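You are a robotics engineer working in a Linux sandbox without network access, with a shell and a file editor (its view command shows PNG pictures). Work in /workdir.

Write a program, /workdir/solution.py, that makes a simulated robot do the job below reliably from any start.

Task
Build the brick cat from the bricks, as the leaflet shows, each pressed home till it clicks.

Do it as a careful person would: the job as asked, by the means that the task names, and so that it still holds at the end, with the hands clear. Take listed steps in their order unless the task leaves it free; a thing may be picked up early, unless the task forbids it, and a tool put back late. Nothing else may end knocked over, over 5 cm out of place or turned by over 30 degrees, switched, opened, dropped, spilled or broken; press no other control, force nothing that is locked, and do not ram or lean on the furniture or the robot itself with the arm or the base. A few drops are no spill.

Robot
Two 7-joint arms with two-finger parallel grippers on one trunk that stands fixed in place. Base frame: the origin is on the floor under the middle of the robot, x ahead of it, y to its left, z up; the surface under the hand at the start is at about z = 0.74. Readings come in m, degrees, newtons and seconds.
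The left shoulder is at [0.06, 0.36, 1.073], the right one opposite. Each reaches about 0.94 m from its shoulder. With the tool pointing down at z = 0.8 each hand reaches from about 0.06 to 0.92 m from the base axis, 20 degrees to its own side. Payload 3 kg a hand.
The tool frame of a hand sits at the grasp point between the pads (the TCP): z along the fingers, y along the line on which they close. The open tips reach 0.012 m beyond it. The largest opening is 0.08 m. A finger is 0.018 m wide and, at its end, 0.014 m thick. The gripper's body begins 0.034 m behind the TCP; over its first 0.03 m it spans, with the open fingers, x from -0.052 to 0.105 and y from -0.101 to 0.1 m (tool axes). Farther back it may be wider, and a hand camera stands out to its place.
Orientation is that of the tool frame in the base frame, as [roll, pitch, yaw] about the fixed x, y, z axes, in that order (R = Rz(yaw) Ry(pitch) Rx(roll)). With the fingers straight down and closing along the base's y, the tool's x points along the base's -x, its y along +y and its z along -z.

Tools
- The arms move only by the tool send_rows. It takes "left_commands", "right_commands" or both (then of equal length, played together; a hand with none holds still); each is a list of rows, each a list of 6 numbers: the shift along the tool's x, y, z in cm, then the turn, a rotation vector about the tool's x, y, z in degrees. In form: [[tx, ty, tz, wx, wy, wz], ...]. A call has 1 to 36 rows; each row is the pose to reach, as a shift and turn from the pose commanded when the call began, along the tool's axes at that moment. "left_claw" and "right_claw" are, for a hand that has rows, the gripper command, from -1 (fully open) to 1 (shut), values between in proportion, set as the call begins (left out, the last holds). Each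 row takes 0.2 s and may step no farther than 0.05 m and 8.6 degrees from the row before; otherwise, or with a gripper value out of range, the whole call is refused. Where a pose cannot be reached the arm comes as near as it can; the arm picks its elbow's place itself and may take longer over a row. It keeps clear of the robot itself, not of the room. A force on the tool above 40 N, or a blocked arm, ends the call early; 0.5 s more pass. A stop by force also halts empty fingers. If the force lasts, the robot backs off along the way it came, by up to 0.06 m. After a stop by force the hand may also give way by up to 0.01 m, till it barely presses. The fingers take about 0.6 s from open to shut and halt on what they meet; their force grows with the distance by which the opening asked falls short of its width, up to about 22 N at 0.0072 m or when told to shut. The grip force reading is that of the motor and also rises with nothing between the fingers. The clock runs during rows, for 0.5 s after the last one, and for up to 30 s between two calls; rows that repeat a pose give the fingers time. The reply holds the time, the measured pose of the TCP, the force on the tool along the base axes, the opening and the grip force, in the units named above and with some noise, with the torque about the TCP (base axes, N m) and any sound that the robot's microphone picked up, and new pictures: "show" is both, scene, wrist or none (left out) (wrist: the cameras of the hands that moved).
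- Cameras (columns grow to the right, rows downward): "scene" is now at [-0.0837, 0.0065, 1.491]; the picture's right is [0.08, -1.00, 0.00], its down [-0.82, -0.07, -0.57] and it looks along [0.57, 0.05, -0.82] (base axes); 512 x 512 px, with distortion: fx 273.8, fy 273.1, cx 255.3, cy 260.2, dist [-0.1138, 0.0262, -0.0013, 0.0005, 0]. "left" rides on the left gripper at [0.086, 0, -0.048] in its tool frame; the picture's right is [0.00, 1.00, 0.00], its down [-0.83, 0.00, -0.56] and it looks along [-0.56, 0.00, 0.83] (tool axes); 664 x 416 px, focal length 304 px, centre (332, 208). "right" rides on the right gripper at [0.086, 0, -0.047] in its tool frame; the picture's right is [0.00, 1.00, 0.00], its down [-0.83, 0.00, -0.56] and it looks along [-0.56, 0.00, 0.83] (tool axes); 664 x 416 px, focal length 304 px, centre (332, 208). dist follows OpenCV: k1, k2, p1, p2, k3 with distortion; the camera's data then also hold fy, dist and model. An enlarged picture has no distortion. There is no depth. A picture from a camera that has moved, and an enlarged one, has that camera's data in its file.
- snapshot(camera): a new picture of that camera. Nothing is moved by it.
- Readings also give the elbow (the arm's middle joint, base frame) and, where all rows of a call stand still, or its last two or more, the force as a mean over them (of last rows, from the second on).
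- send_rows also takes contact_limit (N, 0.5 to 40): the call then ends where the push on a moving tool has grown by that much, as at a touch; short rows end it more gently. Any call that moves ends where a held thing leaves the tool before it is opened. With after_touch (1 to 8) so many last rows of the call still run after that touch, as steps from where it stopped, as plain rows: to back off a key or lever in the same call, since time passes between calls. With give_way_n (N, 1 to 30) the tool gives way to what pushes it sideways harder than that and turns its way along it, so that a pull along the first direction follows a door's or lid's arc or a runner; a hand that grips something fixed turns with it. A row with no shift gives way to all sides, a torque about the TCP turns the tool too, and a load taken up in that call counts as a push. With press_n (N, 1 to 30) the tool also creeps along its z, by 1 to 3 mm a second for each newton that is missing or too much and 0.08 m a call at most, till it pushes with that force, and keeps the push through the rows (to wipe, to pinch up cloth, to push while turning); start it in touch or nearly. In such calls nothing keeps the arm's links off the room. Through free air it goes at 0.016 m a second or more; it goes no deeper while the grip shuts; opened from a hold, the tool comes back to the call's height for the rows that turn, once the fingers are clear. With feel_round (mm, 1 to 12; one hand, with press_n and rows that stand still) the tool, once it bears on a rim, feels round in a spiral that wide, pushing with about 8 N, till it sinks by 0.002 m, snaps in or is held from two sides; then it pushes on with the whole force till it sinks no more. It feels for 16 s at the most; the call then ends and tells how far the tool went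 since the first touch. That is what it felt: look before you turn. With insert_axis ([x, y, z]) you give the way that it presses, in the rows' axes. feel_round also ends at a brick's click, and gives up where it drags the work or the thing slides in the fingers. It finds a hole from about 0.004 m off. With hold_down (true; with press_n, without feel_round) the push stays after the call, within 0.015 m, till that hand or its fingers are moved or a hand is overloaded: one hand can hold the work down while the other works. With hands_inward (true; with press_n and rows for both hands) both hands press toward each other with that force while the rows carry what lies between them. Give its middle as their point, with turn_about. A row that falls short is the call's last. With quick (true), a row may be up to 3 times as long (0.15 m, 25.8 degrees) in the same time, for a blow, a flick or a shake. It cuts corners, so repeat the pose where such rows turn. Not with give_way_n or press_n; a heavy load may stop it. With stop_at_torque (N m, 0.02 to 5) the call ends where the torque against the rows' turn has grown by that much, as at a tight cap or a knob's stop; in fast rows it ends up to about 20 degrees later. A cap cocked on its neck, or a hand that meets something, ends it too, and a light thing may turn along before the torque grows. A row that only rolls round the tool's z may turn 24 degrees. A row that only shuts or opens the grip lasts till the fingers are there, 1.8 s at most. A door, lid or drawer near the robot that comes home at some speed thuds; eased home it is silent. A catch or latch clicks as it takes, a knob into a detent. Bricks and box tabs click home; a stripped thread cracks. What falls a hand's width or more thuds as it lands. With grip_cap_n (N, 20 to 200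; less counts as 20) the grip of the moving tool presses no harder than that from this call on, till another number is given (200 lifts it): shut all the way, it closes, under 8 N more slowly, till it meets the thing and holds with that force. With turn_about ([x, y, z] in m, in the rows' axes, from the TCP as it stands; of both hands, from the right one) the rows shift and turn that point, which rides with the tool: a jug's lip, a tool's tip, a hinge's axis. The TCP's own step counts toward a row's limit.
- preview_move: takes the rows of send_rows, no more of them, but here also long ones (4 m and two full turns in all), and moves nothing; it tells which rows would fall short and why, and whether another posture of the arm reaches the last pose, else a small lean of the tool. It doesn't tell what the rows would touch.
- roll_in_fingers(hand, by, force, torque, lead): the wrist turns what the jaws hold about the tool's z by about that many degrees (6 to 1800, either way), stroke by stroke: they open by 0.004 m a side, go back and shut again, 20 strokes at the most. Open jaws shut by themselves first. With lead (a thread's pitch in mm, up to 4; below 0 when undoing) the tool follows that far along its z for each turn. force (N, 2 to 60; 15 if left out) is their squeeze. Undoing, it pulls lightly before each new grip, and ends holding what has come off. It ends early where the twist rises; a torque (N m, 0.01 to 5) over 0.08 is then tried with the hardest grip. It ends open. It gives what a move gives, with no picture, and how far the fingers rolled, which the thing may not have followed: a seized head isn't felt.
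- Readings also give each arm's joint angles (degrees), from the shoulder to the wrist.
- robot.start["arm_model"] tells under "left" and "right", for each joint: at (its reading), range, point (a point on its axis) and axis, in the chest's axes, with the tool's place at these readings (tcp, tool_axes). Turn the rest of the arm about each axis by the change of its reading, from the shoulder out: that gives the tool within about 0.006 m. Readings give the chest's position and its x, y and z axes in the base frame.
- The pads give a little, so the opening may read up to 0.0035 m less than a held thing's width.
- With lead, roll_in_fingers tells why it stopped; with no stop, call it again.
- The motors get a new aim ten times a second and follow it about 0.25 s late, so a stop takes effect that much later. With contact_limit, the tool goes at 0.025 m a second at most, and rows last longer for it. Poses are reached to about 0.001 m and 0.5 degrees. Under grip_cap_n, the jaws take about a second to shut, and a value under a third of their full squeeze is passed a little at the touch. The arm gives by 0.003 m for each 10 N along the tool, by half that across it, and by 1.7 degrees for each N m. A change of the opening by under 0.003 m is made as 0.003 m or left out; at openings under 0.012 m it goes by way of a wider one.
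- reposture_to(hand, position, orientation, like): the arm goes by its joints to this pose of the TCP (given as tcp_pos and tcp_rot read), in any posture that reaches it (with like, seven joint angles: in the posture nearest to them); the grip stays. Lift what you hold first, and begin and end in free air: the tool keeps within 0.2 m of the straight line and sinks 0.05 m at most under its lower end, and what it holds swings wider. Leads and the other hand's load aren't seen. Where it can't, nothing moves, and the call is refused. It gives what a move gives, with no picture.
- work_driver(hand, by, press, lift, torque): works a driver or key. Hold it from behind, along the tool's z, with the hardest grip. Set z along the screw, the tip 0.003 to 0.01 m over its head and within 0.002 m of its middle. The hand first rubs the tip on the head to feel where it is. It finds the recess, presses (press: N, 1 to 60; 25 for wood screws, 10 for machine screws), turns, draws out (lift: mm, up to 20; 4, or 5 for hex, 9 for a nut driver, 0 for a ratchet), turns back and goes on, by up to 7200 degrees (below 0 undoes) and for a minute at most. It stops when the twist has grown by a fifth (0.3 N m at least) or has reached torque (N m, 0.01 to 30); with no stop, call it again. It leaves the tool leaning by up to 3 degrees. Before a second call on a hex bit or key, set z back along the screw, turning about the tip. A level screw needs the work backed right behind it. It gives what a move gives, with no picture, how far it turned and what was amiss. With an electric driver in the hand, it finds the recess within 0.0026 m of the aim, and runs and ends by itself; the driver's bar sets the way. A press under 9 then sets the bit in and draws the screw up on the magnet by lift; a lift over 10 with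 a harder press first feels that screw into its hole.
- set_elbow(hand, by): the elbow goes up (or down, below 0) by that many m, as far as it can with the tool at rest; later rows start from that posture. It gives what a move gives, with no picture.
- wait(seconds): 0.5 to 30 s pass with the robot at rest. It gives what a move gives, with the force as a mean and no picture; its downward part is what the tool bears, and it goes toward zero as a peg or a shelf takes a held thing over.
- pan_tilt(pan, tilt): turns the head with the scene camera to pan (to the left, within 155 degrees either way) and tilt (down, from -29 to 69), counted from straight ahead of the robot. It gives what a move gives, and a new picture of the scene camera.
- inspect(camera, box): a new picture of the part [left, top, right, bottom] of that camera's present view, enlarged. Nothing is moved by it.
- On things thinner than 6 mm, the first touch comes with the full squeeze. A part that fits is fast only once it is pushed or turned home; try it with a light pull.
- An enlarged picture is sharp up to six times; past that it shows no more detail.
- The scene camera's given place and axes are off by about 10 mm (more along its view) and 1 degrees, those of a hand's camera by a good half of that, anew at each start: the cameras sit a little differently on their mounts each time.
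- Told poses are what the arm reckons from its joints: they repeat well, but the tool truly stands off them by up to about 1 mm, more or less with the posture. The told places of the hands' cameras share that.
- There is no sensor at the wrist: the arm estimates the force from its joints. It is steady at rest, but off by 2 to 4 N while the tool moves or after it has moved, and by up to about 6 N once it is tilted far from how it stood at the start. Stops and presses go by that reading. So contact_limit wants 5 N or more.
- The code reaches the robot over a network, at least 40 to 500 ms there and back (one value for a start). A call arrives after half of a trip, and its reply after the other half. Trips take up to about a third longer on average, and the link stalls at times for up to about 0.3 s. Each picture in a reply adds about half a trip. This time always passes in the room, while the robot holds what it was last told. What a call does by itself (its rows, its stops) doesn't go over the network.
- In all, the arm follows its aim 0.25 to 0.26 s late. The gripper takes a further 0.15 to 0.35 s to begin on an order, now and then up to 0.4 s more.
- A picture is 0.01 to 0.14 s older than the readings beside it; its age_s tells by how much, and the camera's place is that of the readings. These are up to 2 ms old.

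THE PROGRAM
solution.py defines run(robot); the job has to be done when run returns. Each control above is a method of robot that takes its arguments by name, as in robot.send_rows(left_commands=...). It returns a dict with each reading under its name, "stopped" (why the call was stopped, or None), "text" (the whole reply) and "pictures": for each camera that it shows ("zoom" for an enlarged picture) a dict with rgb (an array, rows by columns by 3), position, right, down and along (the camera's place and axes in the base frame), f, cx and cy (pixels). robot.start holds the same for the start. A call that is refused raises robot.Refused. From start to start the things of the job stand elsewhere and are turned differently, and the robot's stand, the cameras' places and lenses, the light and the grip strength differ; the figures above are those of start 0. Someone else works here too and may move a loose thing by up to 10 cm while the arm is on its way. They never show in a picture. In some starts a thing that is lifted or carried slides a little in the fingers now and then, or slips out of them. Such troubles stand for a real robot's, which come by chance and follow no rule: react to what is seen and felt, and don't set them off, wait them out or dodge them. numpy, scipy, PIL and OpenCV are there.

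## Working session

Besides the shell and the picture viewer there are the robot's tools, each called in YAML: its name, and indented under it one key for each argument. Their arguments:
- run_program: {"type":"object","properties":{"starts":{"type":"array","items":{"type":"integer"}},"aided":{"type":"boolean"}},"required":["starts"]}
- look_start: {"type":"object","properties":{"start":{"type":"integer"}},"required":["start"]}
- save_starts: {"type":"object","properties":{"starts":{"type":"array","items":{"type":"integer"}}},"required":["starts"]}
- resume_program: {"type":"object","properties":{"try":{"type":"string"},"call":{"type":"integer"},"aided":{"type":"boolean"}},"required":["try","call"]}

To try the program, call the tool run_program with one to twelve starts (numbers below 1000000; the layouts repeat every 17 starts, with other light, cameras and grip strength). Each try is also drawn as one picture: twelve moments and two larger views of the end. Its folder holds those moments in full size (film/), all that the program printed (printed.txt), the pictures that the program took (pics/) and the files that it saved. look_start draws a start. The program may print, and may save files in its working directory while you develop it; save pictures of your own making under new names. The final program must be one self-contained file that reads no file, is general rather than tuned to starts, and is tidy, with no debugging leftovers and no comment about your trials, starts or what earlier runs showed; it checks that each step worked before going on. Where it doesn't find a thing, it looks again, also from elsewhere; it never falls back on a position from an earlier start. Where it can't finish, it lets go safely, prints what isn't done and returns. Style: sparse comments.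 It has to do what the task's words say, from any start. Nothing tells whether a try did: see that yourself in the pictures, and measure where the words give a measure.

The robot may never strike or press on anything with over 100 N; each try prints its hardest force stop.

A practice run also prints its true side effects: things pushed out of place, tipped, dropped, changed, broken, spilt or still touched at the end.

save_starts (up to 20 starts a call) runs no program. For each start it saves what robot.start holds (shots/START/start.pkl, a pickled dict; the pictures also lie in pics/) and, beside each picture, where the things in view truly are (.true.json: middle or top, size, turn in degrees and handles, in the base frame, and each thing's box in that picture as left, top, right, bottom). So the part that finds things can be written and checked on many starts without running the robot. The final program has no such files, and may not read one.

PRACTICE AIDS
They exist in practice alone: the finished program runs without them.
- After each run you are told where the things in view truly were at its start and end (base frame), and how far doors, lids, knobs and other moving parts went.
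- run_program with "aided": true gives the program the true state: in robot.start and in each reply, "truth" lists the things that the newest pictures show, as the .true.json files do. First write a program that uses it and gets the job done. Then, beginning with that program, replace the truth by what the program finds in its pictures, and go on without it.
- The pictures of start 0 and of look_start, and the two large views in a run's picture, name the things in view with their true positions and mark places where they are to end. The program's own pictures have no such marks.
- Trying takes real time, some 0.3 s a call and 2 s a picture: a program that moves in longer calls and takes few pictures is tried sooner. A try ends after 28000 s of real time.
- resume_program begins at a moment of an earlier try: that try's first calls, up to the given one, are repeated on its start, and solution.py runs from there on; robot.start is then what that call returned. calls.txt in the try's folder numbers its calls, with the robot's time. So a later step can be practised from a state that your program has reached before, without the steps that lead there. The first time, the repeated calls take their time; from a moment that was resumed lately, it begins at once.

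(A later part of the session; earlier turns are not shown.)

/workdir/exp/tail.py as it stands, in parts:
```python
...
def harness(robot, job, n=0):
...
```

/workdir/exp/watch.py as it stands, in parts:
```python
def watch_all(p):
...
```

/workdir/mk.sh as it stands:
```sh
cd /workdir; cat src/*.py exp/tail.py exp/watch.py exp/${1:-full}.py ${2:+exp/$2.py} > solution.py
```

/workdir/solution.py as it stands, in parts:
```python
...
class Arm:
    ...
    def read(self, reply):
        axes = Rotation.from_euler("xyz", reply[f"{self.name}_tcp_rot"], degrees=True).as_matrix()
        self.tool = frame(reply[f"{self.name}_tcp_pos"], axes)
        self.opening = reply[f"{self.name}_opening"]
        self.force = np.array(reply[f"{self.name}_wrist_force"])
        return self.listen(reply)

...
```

```bash
cd /workdir && cat src/h_build.py
```

```text
# ---------------------------------------------------------------- building

SIGHT_HEIGHT, HOVER_HEIGHT = 36 * MM, STUD_HEIGHT + 2.2 * MM
BASE_SHIFT = 0.042
# Where to aim, try after try: at the measured place, then round it.
AIMS = [radius * MM * rotation((0, 0, 144 * i))[:, 0] for i, radius in enumerate([0] * 2 + [0.9] * 5 + [1.7] * 5)]


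def studs_under(step):
    """The studs that the part of this step goes onto, in the plate's frame."""
    shape, at = CAT[step]
    studs = np.array([apply(there, (*stud, other.top)) for other, there in alone(BASE) + CAT[:step] for stud in other.studs])
    return studs[shape.solid.distance(apply(inverse(at), studs)) < 0]


def click_force(step):
    return 4 + 2.6 * len(studs_under(step))


class Builder(Bench):
    def close_in(self, arm, piece, grip):
        """Brings the hand near a part, looking twice on the way. Returns the tool pose of the grip."""
        shape = piece.shape
        self.travel(arm, backed(piece.pose @ grip.tool, 0.085), grip.opening)
        if piece.slot is not None:
            piece.pose = self.watch_base(arm, [arm.look()]) @ self.cat()[piece.slot][1]
        else:
            self.take_stock(arm, arm.look(), [(middle - 0.1, middle + 0.1) for middle in piece.place[:2]])
            if piece not in self.loose or piece.shape is not shape:
                raise Trouble(f"the {shape.name} is no longer where it was")
        arm.go(backed(piece.pose @ grip.tool, 0.031))
        before = piece.place
        piece.pose, score, _ = settle(arm.look(), alone(shape), piece.pose, self.things(piece))
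        if score < 0.27 or norm(piece.place - before) > (2.5 if piece.upright else 4.5) * MM:
            if score < 0.27 and piece in self.loose:
                self.lose(arm, piece)
            raise Trouble(f"the {shape.name} has moved")
        if self.room(piece).clearance(piece.pose @ grip.tool, grip.opening) < 0.3 * MM:
            raise Trouble(f"there is no room for the fingers at the {shape.name}")
        return piece.pose @ grip.tool

    def lose(self, arm, piece):
        """Forgets how a part lies, so that the next survey looks for it from here."""
        self.loose.remove(piece)
        arm.lost_at = piece.place

    def drag(self, arm, piece, grip, goal):
        way = goal[:3, 3] - piece.place
        tool = self.close_in(arm, piece, grip)
        self.lose(arm, piece)
        arm.lost_at = goal[:3, 3]
        arm.go(raised(tool, 5 * MM), step=0.005, contact_limit=8)
        arm.move(raised(tool, -6 * MM), step=MM, contact_limit=5)
        pressed = raised(arm.tool, -1.5 * MM)
        arm.move(pressed, shifted(pressed, way), step=0.005, contact_limit=15)
        arm.move(raised(arm.tool, 8 * MM), backed(raised(arm.tool, 8 * MM), 0.03), step=0.015)

    def pick(self, arm, piece, grip, lift=0.02):
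        """Takes a loose part, or the cat by one of its parts."""
        shape, tool = piece.shape, self.close_in(arm, piece, grip)
        if tool[2, 3] - depth(finger_solids(grip.opening), tool[:3, :3]) < self.table + 2.5 * MM:
            arm.go(raised(tool, 4 * MM), step=0.005, contact_limit=8)
            if not arm.move(raised(tool, -4.5 * MM), step=0.8 * MM, contact_limit=5):
                tool[2, 3] = max(arm.tool[2, 3] + 0.8 * MM, tool[2, 3] - 3 * MM)
            arm.go(raised(tool, 2 * MM), tool, step=MM)
        else:
            arm.go(tool, step=0.005, contact_limit=8)
        arm.set_opening(0)
        if not grip.width - 5.5 * MM < arm.opening < grip.opening - 7 * MM:
            arm.set_opening(grip.opening)
            raise Trouble(f"the fingers did not close well on the {shape.name}")
        arm.taken = squared(shape, inverse(arm.tool) @ piece.pose @ grip.tool @ inverse(grip.closed))
        arm.held, arm.width = Piece(shape, arm.taken, tone=piece.tone, slot=piece.slot), max(grip.width, arm.opening)
        self.loose = [other for other in self.loose if other is not piece]
        arm.go(raised(arm.tool, lift), step=0.01)

    def watch_held(self, arm):
        """Measures how the part sits in the fingers. Returns the pictures."""
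        held, view = arm.held, arm.look()
        around = 1.35 * (held.shape.hull.corners - 0.01 * UP) + 0.01 * UP
        views = [view, arm.zoom(view, apply(arm.tool @ held.pose, around))]
        pose, score = find_held(views, held)
        if score < 0.25:
            raise Trouble(f"the {held.shape.name} sits badly in the fingers")
        held.pose = pose
        return views

    def watch_base(self, arm, views, deep=0):
        """Measures where the cat stands, as this arm's camera sees it."""
        blockers = self.lying() + ([(arm.held.shape, arm.tool @ arm.held.pose)] if arm.held else [])
        pose = search(views[0], self.cat(), self.base, blockers, ((5, 1, 3, 1),), deep)
        pose, score = refine(views, self.cat(), pose, blockers, (3, 3, 2, 0.02, 0.02, 2))
        if score < 0.33:
            raise Trouble("the cat is not where it was")
        self.base = flat(*pose[:2, 3], self.table, yaw_of(pose))
        return pose

    def set_down(self, arm, tool):
        """Lowers what the hand holds to the table and lets go."""
        self.travel(arm, raised(tool, 0.035))
        if arm.move(raised(tool, 6 * MM), step=0.005, contact_limit=6):
            arm.touch_down(raised(tool, -3 * MM))
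        piece = Piece(arm.held.shape, tool @ arm.held.pose, tone=arm.held.tone)
        if piece.upright:
            self.loose.append(Piece(piece.shape, flat(*piece.place[:2], self.table, yaw_of(piece.pose)), tone=piece.tone))
        else:
            arm.lost_at = piece.place
        self.let_go(arm)

    def let_go(self, arm):
        arm.set_opening(min(arm.width + RELEASE, FULL_OPENING))
        arm.held = None
        arm.move(backed(arm.tool, 0.04), step=0.015)

    def way_in(self, at):
        """The sideways gap to keep on the way down, from a part that stands right beside the new one."""
        shape = CAT[self.done][0]
        for other, there in CAT[:self.done]:
            if abs(there[2, 3] - at[2, 3]) < MM and Room(0, [(other, there)]).gap(shape, at) < 2 * MM:
                return self.base[:3, :3] @ (at - there)[:3, 3] * 2 * MM / norm((at - there)[:3, 3])
        return np.zeros(3)

    def sight(self, arm, at):
        """The tool pose at which the held part would be home."""
        seen = self.watch_base(arm, self.watch_held(arm))
        home = seen @ at @ inverse(arm.held.pose)
        # One camera judges depth poorly; unless the part has slid, the heights known from taking it are better.
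        ray = arm.tool[:3, :3] @ (arm.held.pose - arm.mount)[:3, 3]
        moved = arm.tool[:3, :3] @ (arm.held.pose - arm.taken)[:3, 3]
        trust = 0.75 * np.exp(-(norm(np.cross(moved, ray)) / norm(ray) / (0.9 * MM)) ** 2)
        return shifted(home, -trust * np.clip(seen[2, 3] - self.table - moved[2], -2 * MM, 2 * MM) * ray / ray[2])

    def caught(self, arm, home):
        """Lifts the held part a little. If the cat hangs on it, it has found its studs and is pressed home."""
        touch = arm.tool
        arm.go(raised(touch, 7 * MM), step=0.003, hold=2)
        view = arm.look()
        with contextlib.suppress(Trouble):
            if self.watch_base(arm, [view], deep=9)[2, 3] - self.table < 2.5 * MM:
                return False
        arm.move(touch, step=0.002, contact_limit=6)
        self.press(arm, home)
        return True

    def attach(self, arm, at):
        """Lines the held part up over its studs and presses it home."""
        shape = arm.held.shape
        self.travel(arm, raised(self.base @ at @ inverse(arm.held.pose), SIGHT_HEIGHT))
        home = self.sight(arm, at)
        if arm.slack(home) < -2 * MM or self.room().clearance(home, arm.width + RELEASE) < -0.5 * MM:
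            raise Trouble(f"the {shape.name} cannot be set on as it is held")
        aside = shifted(home, self.way_in(at))
        arm.go(raised(aside, 0.03), hold=0)
        arm.go(raised(aside, HOVER_HEIGHT + 3 * MM), step=0.005, contact_limit=8)
        for aim in AIMS:
            arm.hover(shifted(home, aim + HOVER_HEIGHT * UP))
            if self.seat(arm, home) or self.caught(arm, home):
                return
            home = self.sight(arm, at)
        raise Trouble(f"the {shape.name} does not go onto its studs")

    def seat(self, arm, home):
        """Lets the part find its studs under a light push and presses it on. Returns whether it is on."""
        def height():
            return arm.tool[2, 3] - home[2, 3]

        before = arm.clicks
        arm.push(LIGHT_PUSH)
        for radius in MM * np.array([0] * bool(height() < 3.4 * MM) + [1.2, 2.2]):
            if radius:
                arm.feel(radius)
            arm.push(6.5)
            # Small parts stand out over the cat's neck, which a hard push beside the studs would prise open.
            if arm.clicks <= before and (height() < 2.8 * MM or len(studs_under(self.done)) > 2):
                self.press(arm, home)
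            if arm.clicks > before or height() < 2 * MM:
                return True
            arm.push(LIGHT_PUSH)
        return False

    def press(self, arm, home):
        """Presses fully; a part that sinks without a click is pressed harder and rocked."""
        before, force, touch = arm.clicks, click_force(self.done), arm.tool[2, 3]
        arm.push(force, slant=0.2)
        if arm.clicks <= before and arm.tool[2, 3] < max(touch - MM, home[2, 3] + 2.6 * MM):
            arm.push(min(1.2 * force, 30), slant=0.2)
            if arm.clicks <= before:
                arm.rock(force)

    def is_on(self, arm):
        """Whether the hand's camera shows the newest part in its place."""
        view, (shape, at) = arm.look(), self.cat()[-1]
        try:
            there = self.watch_base(arm, [view]) @ at
        except Trouble:
            return False
        others = self.things(Piece(shape, there, slot=self.done))
        pose, score = refine([view], alone(shape), there, others, (1, 1, 0.3, 0.3, 0.3, 1))
        return score > 0.35 and norm((pose - there)[:3, 3]) < 1.5 * MM

    def open_joints(self):
        return self.done - sum(arm.clicks for arm in self.arms)

    def firm_up(self):
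        """Presses on the cat's topmost parts with shut fingers, the newest first, while a joint is heard to be open."""
        for step in range(self.done)[::-1]:
            shape, at = CAT[step]
            middle = studs_under(step).mean(axis=0)
            spot = np.r_[middle[:2], at[2, 3] + shape.top + TIP]
            if shape.sloped:
                spot[:2] = apply(at, (*shape.studs[0], 0))[:2]
            tools = [self.base @ frame(spot + shift, tool_axes(heading)) for heading in (0, 90, 180, 270)
                     for shift in MM * spread_of((4, 4), (4, 4), (0, 1))]
            room = self.room()
            cost, arm, tool = min(((strain(arm, room, raised(tool, 5 * MM), 0) + norm(tool[:3, 3] - apply(self.base, spot)) / MM,
                                    arm, tool) for arm in self.arms for tool in tools), key=lambda choice: choice[0])
            if self.open_joints() > 0 and cost < np.inf:
                planned = self.base
                self.travel(arm, raised(tool, 0.05), 0)
                tool = self.watch_base(arm, [arm.look()]) @ inverse(planned) @ tool
                arm.go(raised(tool, 6 * MM), step=0.005, contact_limit=8)
                arm.push(6.5)
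                arm.push(min(1.2 * click_force(step), 30), slant=0.2)
                arm.push(LIGHT_PUSH)
                arm.go(raised(arm.tool, 0.03), step=0.015)

    def next_piece(self, shape, among):
        """Of like parts the one nearest to the cat goes first, before the cat can get in its way."""
        return min((piece for piece in among if piece.shape is shape), default=None,
                   key=lambda piece: norm(piece.place - self.base[:3, 3]))

    def plan_step(self, piece, step, base, others):
        things = self.fixtures(base, step) + [(other.shape, other.pose) for other in others if other is not piece]
        if piece.upright:
            return plan_move(self.arms, piece, turns_of(piece.shape, base @ CAT[step][1]), Room(self.table, things))

    def free_spots(self, shape, near, base, but=None, gap=0.027):
        """Poses on the table, nearest first, that are well clear of everything and in easy reach."""
        room = Room(self.table, self.things(but) + self.fixtures(base, len(CAT)))
        places = [np.array([x, side * y]) for x in np.arange(0.58, 0.79, 0.02) for y in np.arange(0.12, 0.37, 0.02)
                  for side in SIDE.values()]
        for place in sorted(places, key=lambda place: norm(place - near[:2, 3])):
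            for turn in (0, 30, -30, 60, -60, 90):
                spot = flat(*place, self.table, yaw_of(near) + turn)
                if room.gap(shape, spot) > gap:
                    yield spot

    def good_spots(self, piece, step, base):
        """Free spots from which the part can go straight onto the cat."""
        others = [other for other in self.loose if other is not piece]
        return (spot for spot in self.free_spots(piece.shape, piece.pose, base, piece)
                if (onward := self.plan_step(Piece(piece.shape, spot), step, base, others)) and onward.cost < 9)

    def open_places(self, piece):
        """Places with room for a leaning hand, well within the table, the most open first."""
        things = self.things(piece)
        tall = Room(self.table, self.fixtures()).points[::5, :2]
        low = Room(self.table, things).points[::5, :2]
        places = [np.array([x, side * y]) for x in np.arange(0.62, 0.73, 0.025) for y in np.arange(0.1, 0.33, 0.025)
                  for side in SIDE.values()]

        def openness(place):
            room = min(np.linalg.norm(low - place, axis=1).min(), np.linalg.norm(tall - place, axis=1).min() - 0.04, 0.11)
            return room - 0.05 * norm(place - piece.place[:2])

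        return sorted(places, key=openness, reverse=True)[:30:2]

    def bring_out(self, piece, step, base, cat_first):
        """Gets a part that cannot go straight onto the cat nearer to that: by carrying it, sliding it, or moving the cat."""
        room, places = self.room(piece), self.open_places(piece)
        if piece.upright:
            spots = list(itertools.islice(self.good_spots(piece, step, base), 0, 60, 3))
            plan = plan_move(self.arms, piece, spots, room, slanted=True)
        else:
            plan = plan_turn(self.arms, piece, places, room)
        beside_cat = BASE.solid.distance(apply(inverse(self.base), apply(piece.pose, piece.shape.middle)) * (1, 1, 0)) > 0
        slide = not plan and beside_cat and plan_drag(self.arms, piece, places, room)
        if plan:
            self.pick(plan.arm, piece, plan.grip)
            self.set_down(plan.arm, plan.goal @ inverse(plan.arm.held.pose) if piece.upright else plan.goal)
        elif beside_cat and (cat_first or not slide) and self.shift_cat(self.sites_away_from(piece)):
            self.lose(self.arms[0], piece)
        elif slide:
            self.drag(slide.arm, piece, slide.grip, slide.goal)
        else:
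            raise Trouble(f"the {piece.shape.name} cannot be reached")
        self.survey()

    def sites_away_from(self, piece):
        """Places for the cat that leave more room round the part and can be got to in a straight line, best first."""
        def room_left(site):
            along, aside, _ = apply(inverse(site), apply(piece.pose, piece.shape.middle))
            return min(np.hypot(max(abs(along) - 3 * PITCH, 0), aside), 0.14) - 0.2 * norm((site - self.base)[:2, 3])

        def is_clear(site):
            way = [shifted(self.base, share * (site - self.base)[:3, 3]) for share in np.linspace(0.15, 1, 7)]
            return all(room.gap(BASE, at) > min(room.gap(BASE, self.base) - MM, 5 * MM) for room in rooms for at in way)

        rooms = [Room(self.table, [thing]) for thing in self.things()[len(self.cat()):]]
        sites = [shifted(self.base, shift) for shift in spread_of((0.09, 0.015), (0.09, 0.015), (0, 1))]
        sites = [site for site in sites if site[0, 3] > 0.59 and self.reach_over(site) > -10 * MM and
                 room_left(site) > room_left(self.base) + 8 * MM]
        return itertools.islice(filter(is_clear, sorted(sites, key=room_left, reverse=True)), 8)

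    def reach_over(self, base):
        """How much farther both arms could stretch over any part of a cat that stands there."""
        tools = [frame(apply(base, at[:3, 3]) + 0.018 * UP, tool_axes(0)) for _, at in CAT]
        return min(arm.slack(tool) for arm in self.arms for tool in tools)

    def building_site(self):
        """Where the plate should lie for both hands to reach all of the cat: here, or a little nearer."""
        if self.reach_over(self.base) > (-10 if self.done else 11) * MM:
            return self.base
        shifts = sorted(spread_of((BASE_SHIFT, 0.007), (BASE_SHIFT, 0.007), (0, 1)), key=norm)
        sites = [shifted(self.base, shift) for shift in shifts if norm(shift) <= BASE_SHIFT]
        return max(sites, key=lambda site: min(self.reach_over(site), 0.022))

    def in_the_way(self, site):
        """The first part that has fallen over, lies out of reach, or would be cut off by the cat; with its step."""
        left, steps = list(self.loose), []
        for step in range(self.done, len(CAT)):
            if piece := self.next_piece(CAT[step][0], left):
                steps.append((piece, step, list(left)))
                left.remove(piece)
        plate = Room(self.table, [(BASE, site)])
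        for piece, step, others in sorted(steps, key=lambda entry: entry[0].upright):
            crowded = site is not self.base and plate.gap(piece.shape, piece.pose) < 8 * MM
            if crowded or not self.plan_step(piece, step, site, others):
                return piece, step

    def shift_cat(self, sites):
        """Moves the cat to the first of the sites that it can, by its plate or else by a firmly joined part."""
        slots = [0] + [step + 1 for step in range(self.done)[::-1] if len(studs_under(step)) > 2]
        for site, slot in itertools.product(sites, slots):
            shape, at = self.cat()[slot]
            handle = Piece(shape, self.base @ at, slot=slot)
            if plan := plan_move(self.arms, handle, [site @ at], self.room(handle), slanted=not self.done):
                arm = plan.arm
                self.pick(arm, handle, plan.grip, lift=3 * MM)
                arm.go(raised(site @ at @ inverse(arm.held.pose), 2 * MM), step=0.004, contact_limit=8)
                arm.touch_down(raised(arm.tool, -4 * MM))
                self.base = site
                self.let_go(arm)
                self.watch_base(arm, [arm.look()])
                return True
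        return False

    def prepare(self):
        """Clears the way for all remaining steps."""
        for attempt in range(12):
            site = self.building_site()
            if not (blocked := self.in_the_way(site)):
                if site is not self.base:
                    self.shift_cat([site])
                return
            self.bring_out(*blocked, site, cat_first=attempt % 3 == 2)

    def add_next(self):
        shape = CAT[self.done][0]
        if not (piece := self.next_piece(shape, self.loose)):
            raise Trouble(f"the {shape.name} is not to be seen")
        if not (plan := self.plan_step(piece, self.done, self.base, self.loose)):
            raise Trouble(f"the {shape.name} cannot be taken as it lies")
        arm, at, open_before = plan.arm, inverse(self.base) @ plan.goal, self.open_joints()
        on_its_studs = piece.matches(Piece(shape, raised(plan.goal, 2 * MM)))
        self.pick(arm, piece, plan.grip, lift=0 if on_its_studs else 0.02)
        if not (on_its_studs and self.caught(arm, self.base @ at @ inverse(arm.held.pose))):
            self.attach(arm, at)
        arm.push(LIGHT_PUSH)
        self.let_go(arm)
        self.done += 1
        if not self.is_on(arm) and self.open_joints() > open_before:
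            self.done -= 1
            arm.lost_at = arm.tool[:3, 3]
            raise Trouble(f"the {shape.name} did not stay in its place")
        if self.open_joints() > max(0, open_before):
            self.firm_up()

    def free_hands(self):
        """Lifts the hands off the work and puts whatever they still hold back on the table."""
        for arm in self.arms:
            if arm.held and arm.held.slot is not None:
                self.let_go(arm)
            if arm.tool[2, 3] < self.table + 0.17:
                arm.move(raised(arm.tool, 0.035), step=0.015)
            if arm.held:
                self.set_down(arm, self.way_down(arm))

    def way_down(self, arm):
        """The tool pose at which to put down what the hand holds."""
        piece, room = Piece(arm.held.shape, arm.tool @ arm.held.pose), self.room()
        step = self.done + self.wanted().index(piece.shape)
        spots = itertools.chain(self.good_spots(piece, step, self.base), self.free_spots(piece.shape, piece.pose, self.base))
        for spot in spots if piece.pose[2, 2] > 0.85 else ():
            if strain(arm, room, spot @ inverse(arm.held.pose), arm.width + RELEASE) < 3:
                return spot @ inverse(arm.held.pose)
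        if (tool := plan_release(arm, arm.held, self.open_places(piece), room, arm.tool)) is None:
            raise Trouble(f"there is no room to put down the {piece.shape.name}")
        return tool

    def find_cat(self):
        for _, view in self.lookouts():
            if (pose := find_base(view, self.cat(), self.table, self.lying(), last=self.base)) is not None:
                pose, _ = refine([view], self.cat(), pose, self.lying(), (2, 2, 0.5, 0.02, 0.02, 2))
                self.base = flat(*pose[:2, 3], self.table, yaw_of(pose))
                return
        raise Trouble("the cat is not to be seen")

    def work(self):
        if not self.calibrated:
            self.get_bearings()
        else:
            self.free_hands()
            self.find_cat()
        self.survey()
        self.prepare()
        while self.done < len(CAT):
            self.add_next()

    def park(self):
        for arm in self.arms:
            self.travel(arm, arm.home)


def run(robot):
    builder = Builder(robot)
    setbacks = []
    while setbacks.count(builder.done) < 8:
        try:
            builder.work()
            break
        except (Trouble, robot.Refused) as trouble:
            print(f"Step {builder.done + 1}: {trouble}.")
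            setbacks.append(builder.done)
    try:
        builder.free_hands()
        builder.park()
    except (Trouble, robot.Refused) as trouble:
        print(f"While clearing the hands: {trouble}.")
    if builder.done < len(CAT):
        print("Not done: still to be put on are " + ", ".join(shape.name for shape in builder.wanted()) + ".")
    else:
        print("The cat is built.")
```

```bash
cd /workdir && for f in exp/tail.py exp/watch.py exp/full.py exp/slip.py exp/cont.py ed.py lg.sh; do echo "### $f"; cat $f; done
```

```text
### exp/tail.py


import pickle, time, traceback, os
np.set_printoptions(precision=2, suppress=True, linewidth=200)
class Enough(BaseException): pass
class Proxy:
    limit = 1e9
    def __init__(s, robot, n=0):
        s._r, s.start, s.Refused, s.n, s.log = robot, robot.start, robot.Refused, n, {}
        s.log[n] = ('start', {}, s.strip(robot.start))
    def strip(s, r):
        r = dict(r); r['pictures'] = {k: {a: b for a, b in p.items() if a != 'rgb'} for k, p in (r.get('pictures') or {}).items()}; return r
    def __getattr__(s, name):
        def call(**kw):
            if s.n > s.limit: raise Enough
            r = getattr(s._r, name)(**kw); s.n += 1; s.log[s.n] = (name, kw, s.strip(r))
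            extra = [l for l in r['text'].split('\n') if l.startswith(('heard', 'stopped', 'the ')) or 'reach' in l or 'short' in l]
            if extra: say(s, name, extra)
            return r
        return call
LOG = []
def say(p, *a):
    LOG.append(f'[{p.n}] ' + ' '.join(str(x) for x in a))
def pp(P): return f'({P[0,3]*1e3:.1f},{P[1,3]*1e3:.1f},{P[2,3]*1e3:.1f}|{yaw_of(P):.1f})'
def six(P): return np.r_[P[:3, 3] / MM, turn_of(P)]
def state(b):
    return dict(table=b.table, base=b.base, leaflet=b.leaflet, done=b.done, loose=[(p.shape.name, p.pose, p.score) for p in b.loose],
                mounts=[a.mount for a in b.arms], clicks=[a.clicks for a in b.arms], widths=[a.width for a in b.arms], held=[a.held and (a.held.shape.name, a.held.pose) for a in b.arms])
def restore(b, d):
    S = {s.name: s for s in LOOSE_SHAPES + [BASE]}
    b.table, b.base, b.leaflet, b.done = d['table'], d['base'], d['leaflet'], d['done']
    b.loose = [Piece(S[n], P, sc, tone=0.2 if 'brown' in n else -0.2) for n, P, sc in d['loose']]
    b.calibrated = True
    for a, c, w in zip(b.arms, d.get('clicks', (d['done'], 0)), d.get('widths', (0, 0))): a.clicks, a.width = c, w
    for a, m, h in zip(b.arms, d['mounts'], d['held']): a.mount = m; a.held = h and Piece(S[h[0]], h[1]); a.taken = h and h[1]
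STATES = {}
def watch(p, owner, name, show):
    f = getattr(owner, name) if owner else globals()[name]
    def g(*a, **k):
        t = time.time()
        try: r = f(*a, **k)
        except Trouble as e:
            say(p, name, 'TROUBLE', e); raise
        m = show(r, *a)
        if m is not None: say(p, name, f'{time.time()-t:.0f}s', m)
        return r
    if owner: setattr(owner, name, g)
    else: globals()[name] = g
def harness(robot, job, n=0):
    p = Proxy(robot, n); t = time.time()
    try: job(p)
    except Enough: print('(stopped by the call limit)')
    except BaseException: say(p, traceback.format_exc()); print(traceback.format_exc()[-900:])
    finally:
        say(p, f'real {time.time()-t:.0f}s cpu {time.process_time():.0f}s')
        pickle.dump(dict(calls=p.log, states=STATES), open('log.pkl', 'wb')); open('log.txt', 'w').write('\n'.join(LOG) + '\n')
### exp/watch.py
def watch_all(p):
    watch(p, None, 'find_leaflet', lambda r, *a: f'{pp(r[0] @ flat(0,.0965,0))} {r[1]:.2f}')
    watch(p, None, 'find_base', lambda r, *a: 'None' if r is None else pp(r))
    watch(p, None, 'fit_mount', lambda r, *a: f'{six(r[0])} {pp(r[1])} {r[2]:.2f}')
    watch(p, None, 'refine', lambda r, v, b, *a: None if a[2][3] == 6 else f'{b[0][0].name} x{len(b)} {r[1]:.2f}')
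    watch(p, Bench, 'take_stock', lambda r, b, *a: f'{len(b.loose)} {[s.name for s in b.missing()][:3]}')
    watch(p, Bench, 'survey', lambda r, b: '; '.join(f'{q.shape.name} {pp(q.pose)} {q.score:.2f}' for q in b.loose))
    watch(p, Builder, 'pick', lambda r, b, arm, q, g: f'{arm.name} {q.shape.name} {pp(q.pose)} grip {g.tool[:3,3]/MM} {arm.coordinates(q.pose@g.tool)[3:]} op {arm.opening} held {arm.held.pose[:3,3]/MM}')
    watch(p, Builder, 'watch_held', lambda r, b, arm: f'{arm.held.pose[:3,3]/MM} {turn_of(arm.tool@arm.held.pose@flat(0,0,0,-yaw_of(arm.tool@arm.held.pose)))[:2]} yaw {wrap(yaw_of(arm.held.pose),90):.2f}')
    watch(p, Builder, 'watch_base', lambda r, b, arm, *v: f'{pp(r)} {turn_of(r@flat(0,0,0,-yaw_of(r)))[:2]}')
    watch(p, Builder, 'set_down', lambda r, b, arm, g: pp(g))
    watch(p, Builder, 'shift_cat', lambda r, b, g: f'{r} {pp(b.base)}')
    watch(p, None, 'find_fallen', lambda r, v, s, pl, *a: f'{s.name} near {pl} views {len(v)} ' + (f'{apply(r.pose, s.middle)/MM} up {r.pose[:3,2]} {r.score:.2f}' if r else 'None'))
    watch(p, None, 'plan_turn', lambda r, a, q, *k: r and f'{r.arm.name} cost {r.cost:.1f} w {r.grip.width*1e3:.0f} pick {r.arm.coordinates(q.pose@r.grip.tool)[3:]} put {r.goal[:3,3]} {r.arm.coordinates(r.goal)[3:]} up {(r.goal@inverse(r.grip.tool))[2,:3]}' or 'None')
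    watch(p, None, 'plan_drag', lambda r, a, q, *k: r and f'{r.arm.name} cost {r.cost:.1f} at {r.arm.coordinates(q.pose@r.grip.tool)} to {pp(r.goal)}' or 'None')
    watch(p, Builder, 'drag', lambda r, *a: 'done')
    def keep(r, b, *a): STATES[p.n] = state(b); return f'STATE done {b.done}'
    for n in ('prepare', 'add_next'): watch(p, Builder, n, keep)
    watch(p, Builder, 'get_bearings', keep); watch(p, Builder, 'pick', keep)
    H = {}
    def sighted(r, b, arm, at): H['home'] = r; STATES[p.n] = dict(state(b), home=r, at=at, arm=arm.name); return f'home {pp(r)} slack {arm.slack(r)*1e3:.0f} heading {arm.coordinates(r)[5]:.0f}'
    watch(p, Builder, 'sight', sighted)
    off = lambda arm: (arm.tool - H.get('home', arm.tool))[:3, 3] / MM
    watch(p, Arm, 'hover', lambda r, arm, g: f'{off(arm)} {turn_of(inverse(H["home"]) @ arm.tool)} F {arm.force}')
    watch(p, Arm, 'push', lambda r, arm, f: f'{f:.0f}N {off(arm)} F {arm.force} {p.log[p.n][2].get("heard", "")}')
    watch(p, Arm, 'feel', lambda r, arm, f: f'{f/MM:.1f}')
    watch(p, Builder, 'caught', lambda r, *a: f'{r}')
    watch(p, Builder, 'is_on', lambda r, *a: f'{r} {[l for l in LOG if "refine" in l][-1].split()[-1]}')
    watch(p, Arm, 'rock', lambda r, arm, f: f'{off(arm)} {p.log[p.n][2].get("heard", "")}'); watch(p, Builder, 'firm_up', lambda r, b: f'open {b.open_joints()}')
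    watch(p, Builder, 'work', lambda r, b: 'finished')
### exp/full.py
real_run = run
def run(robot):
    def job(p):
        if 'WATCHED' not in globals(): globals()['WATCHED'] = 1; watch_all(p)
        real_run(p)
    harness(robot, job)
### exp/slip.py
RNG = np.random.default_rng()
DROPS = set(RNG.choice(13, 2, replace=False).tolist())
ARMED = []
real_send, real_attach = Arm.send, Builder.attach
def attach(b, arm, at):
    if b.done in DROPS:
        DROPS.discard(b.done); ARMED.append(1)
    return real_attach(b, arm, at)
def send(arm, rows, opening=None, **o):
    if ARMED and arm.held and len(rows) >= 5 and not o and opening is None:
        ARMED.clear()
        k = int(np.clip(RNG.uniform(.35, 1.1) * len(rows), 2, len(rows) - 2))
        real_send(arm, rows[:k])
        d = np.r_[(np.array(rows[k]) - rows[k - 1])[:3], 0, 0, 0] / 3
        d[:3] = rotation(-np.array(rows[k - 1][3:])) @ d[:3]; d[2] = 0
        real_send(arm, [d * i for i in (1, 2, 3, 4)], min(arm.width + 8 * MM, .08))
        say(arm.robot, 'DROP', arm.held.shape.name, arm.tool[:3, 3])
        return real_send(arm, np.zeros((3, 6)), 0)
    return real_send(arm, rows, opening, **o)
Arm.send, Builder.attach = send, attach
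### exp/cont.py
real_run, real_init, real_next = run, Builder.__init__, Builder.add_next
def run(robot):
    d = pickle.load(open(f'/workdir/runs/{RUN}/log.pkl', 'rb')); t = robot.start['time_s']
    n = min((k for k in d['calls'] if 'time_s' in d['calls'][k][2]), key=lambda k: abs(d['calls'][k][2]['time_s'] - t))
    st = d['states'][max(k for k in d['states'] if k <= n)]
    def init(b, p):
        real_init(b, p); restore(b, st); globals().get('tweak', lambda b: 0)(b)
    def add_next(b):
        if b.done >= st['done'] + STEPS: raise Enough
        real_next(b)
    Builder.__init__, Builder.add_next = init, add_next
    def job(p):
        watch_all(p); p.limit = n + CALLS
        try: real_run(p)
        except Enough: pass
        print('\n'.join(' '.join(l.split()).replace('[ ', '[')[:170] for l in LOG if not any(w in l for w in ('send_rows', 'refine', 'STATE', 'take_stock', 'survey', 'find_base', 'hover', ' push ', 'watch_', 'sight', 'work TROUBLE'))))
    harness(robot, job, n)
### ed.py
def sub(f,*pairs):
    f='/workdir/src/'+f+'.py' if '.' not in f else f
    s=open(f).read()
    for a,b in zip(pairs[::2],pairs[1::2]):
        assert s.count(a)==1,(f,a,s.count(a)); s=s.replace(a,b)
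    open(f,'w').write(s)
def cut(f,a,b,new):
    f='/workdir/src/'+f+'.py' if '.' not in f else f
    s=open(f).read(); assert s.count(a)==1,(a,s.count(a)); i=s.index(a); j=s.index(b,i) if b else len(s)
    open(f,'w').write(s[:i]+new+s[j:])
### lg.sh
# lg.sh RUN [from to] : filtered log
awk -v a=${2:-0} -v b=${3:-99999} '{n=substr($1,2)+0; if(n>=a&&n<=b) print}' /workdir/runs/$1/log.txt | grep -v "refine\|STATE\|find_leaf\|take_stock\|push 0s 3N\|push 1s 3N\|push 2s 3N\|push [3-9]s 3N\|send_rows \['heard: click'\]" | sed 's/  */ /g; s/\[ /[/g' | cut -c1-${W:-170}
```

resume_program:
  try: "025_start315"
  call: 60

```text
start 315: the program ran to its end; ended at 354 s after 70 calls; force stops 0; side effects: none; picture: runs/026_start315/film.png
truly, at the start (base frame, m): green base plate middle [0.703, -0.018, 0.745], turned -75.0 degrees; white two-by-two brick middle [0.619, -0.062, 0.752], turned 103.0 degrees; white two-by-two brick middle [0.791, 0.09, 0.752], turned 116.0 degrees; orange two-by-six brick middle [0.841, -0.159, 0.752], turned 85.0 degrees; orange two-by-four brick middle [0.744, -0.253, 0.752], turned 84.0 degrees; white two-by-two brick middle [0.811, 0.153, 0.752], turned 65.0 degrees; red two-by-two building plate middle [0.703, 0.243, 0.745], turned 86.0 degrees; brown one-by-two brick middle [0.67, -0.133, 0.752], turned 61.0 degrees; orange two-by-three brick middle [0.862, 0.293, 0.752], turned 99.0 degrees; white one-by-two brick middle [0.586, 0.175, 0.752], turned 109.0 degrees; orange two-by-four brick middle [0.723, 0.315, 0.752], turned -83.0 degrees; pink one-by-two building tile middle [0.634, -0.225, 0.743], turned -99.0 degrees; brown one-by-two sloped brick middle [0.76, 0.206, 0.752], turned 85.0 degrees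; brown one-by-two sloped brick middle [0.614, 0.099, 0.752], turned 73.0 degrees
truly, at the end (base frame, m): green base plate middle [0.703, -0.018, 0.745], turned -75.0 degrees; white two-by-two brick middle [0.619, -0.062, 0.752], turned 103.0 degrees; white two-by-two brick middle [0.791, 0.09, 0.752], turned 116.0 degrees; orange two-by-six brick middle [0.782, -0.179, 0.752], turned 137.0 degrees; orange two-by-four brick middle [0.744, -0.253, 0.752], turned 84.0 degrees; white two-by-two brick middle [0.811, 0.153, 0.752], turned 65.0 degrees; red two-by-two building plate middle [0.703, 0.243, 0.745], turned 86.0 degrees; brown one-by-two brick middle [0.67, -0.133, 0.752], turned 61.0 degrees; orange two-by-three brick middle [0.78, 0.36, 0.752], turned 99.0 degrees; white one-by-two brick middle [0.586, 0.175, 0.752], turned 109.0 degrees; orange two-by-four brick middle [0.723, 0.315, 0.752], turned -83.0 degrees; pink one-by-two building tile middle [0.634, -0.225, 0.743], turned -99.0 degrees; brown one-by-two sloped brick middle [0.76, 0.206, 0.752], turned 85.0 degrees; brown one-by-two sloped brick middle [0.614, 0.099, 0.752], turned 73.0 degrees; leaflet middle [1.022, 0.047, 0.873], turned -86.0 degrees; pencil case middle [1.19, 0.494, 0.77], turned -102.0 degrees
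[86] plan_drag 0s right cost 2.2 at [0.9 -0.19 0.78 15.05 -41.35 200. ] to (856.0,-188.7,740.3|76.1)
[94] drag 32s done
[104] find_fallen 9s orange 2x6 brick near [0.86 -0.19 0.76] views 2 [858.18 -188.66 752.05] up [0. -0. 1.] 0.85
[111] pick 28s right orange 2x6 brick (857.7,-188.0,740.3|-104.2) grip [0. 0. 20.27] [6. -8.76 75.32] op 0.0316 held [2.23 0. 20.66]
[117] set_down 19s (780.5,-180.5,761.1|-44.1)
[125] pick 34s left orange 2x3 brick (861.8,293.6,740.3|99.3) grip [0. 0. 16.92] [2.43 -14.8 -170.7 ] op 0.0473 held [-4.91 0. 16.44]
[130] set_down 17s (780.5,360.1,757.5|9.3)
```

```bash
cd /workdir && cat > exp/full.py <<'E'
real_run = run
def run(robot):
    def job(p):
        if 'WATCHED' not in globals(): globals()['WATCHED'] = 1; watch_all(p)
        p.limit = 850
        real_run(p)
    harness(robot, job)
E
sh mk.sh && export OMP_NUM_THREADS=1 && (time timeout 550 python fake.py 3 seed=1) 2>&1 | tail -12
```

```text
The cat is built.
== 3: built 13 calls 338 pics 98 sim 469s real 117s base moved 0 []

real	1m57.280s
user	1m55.641s
sys	0m1.327s
```

```bash
cd /workdir && sh mk.sh full slip && python -c "import ast;ast.parse(open('solution.py').read())"
```

```text
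(no output)
```

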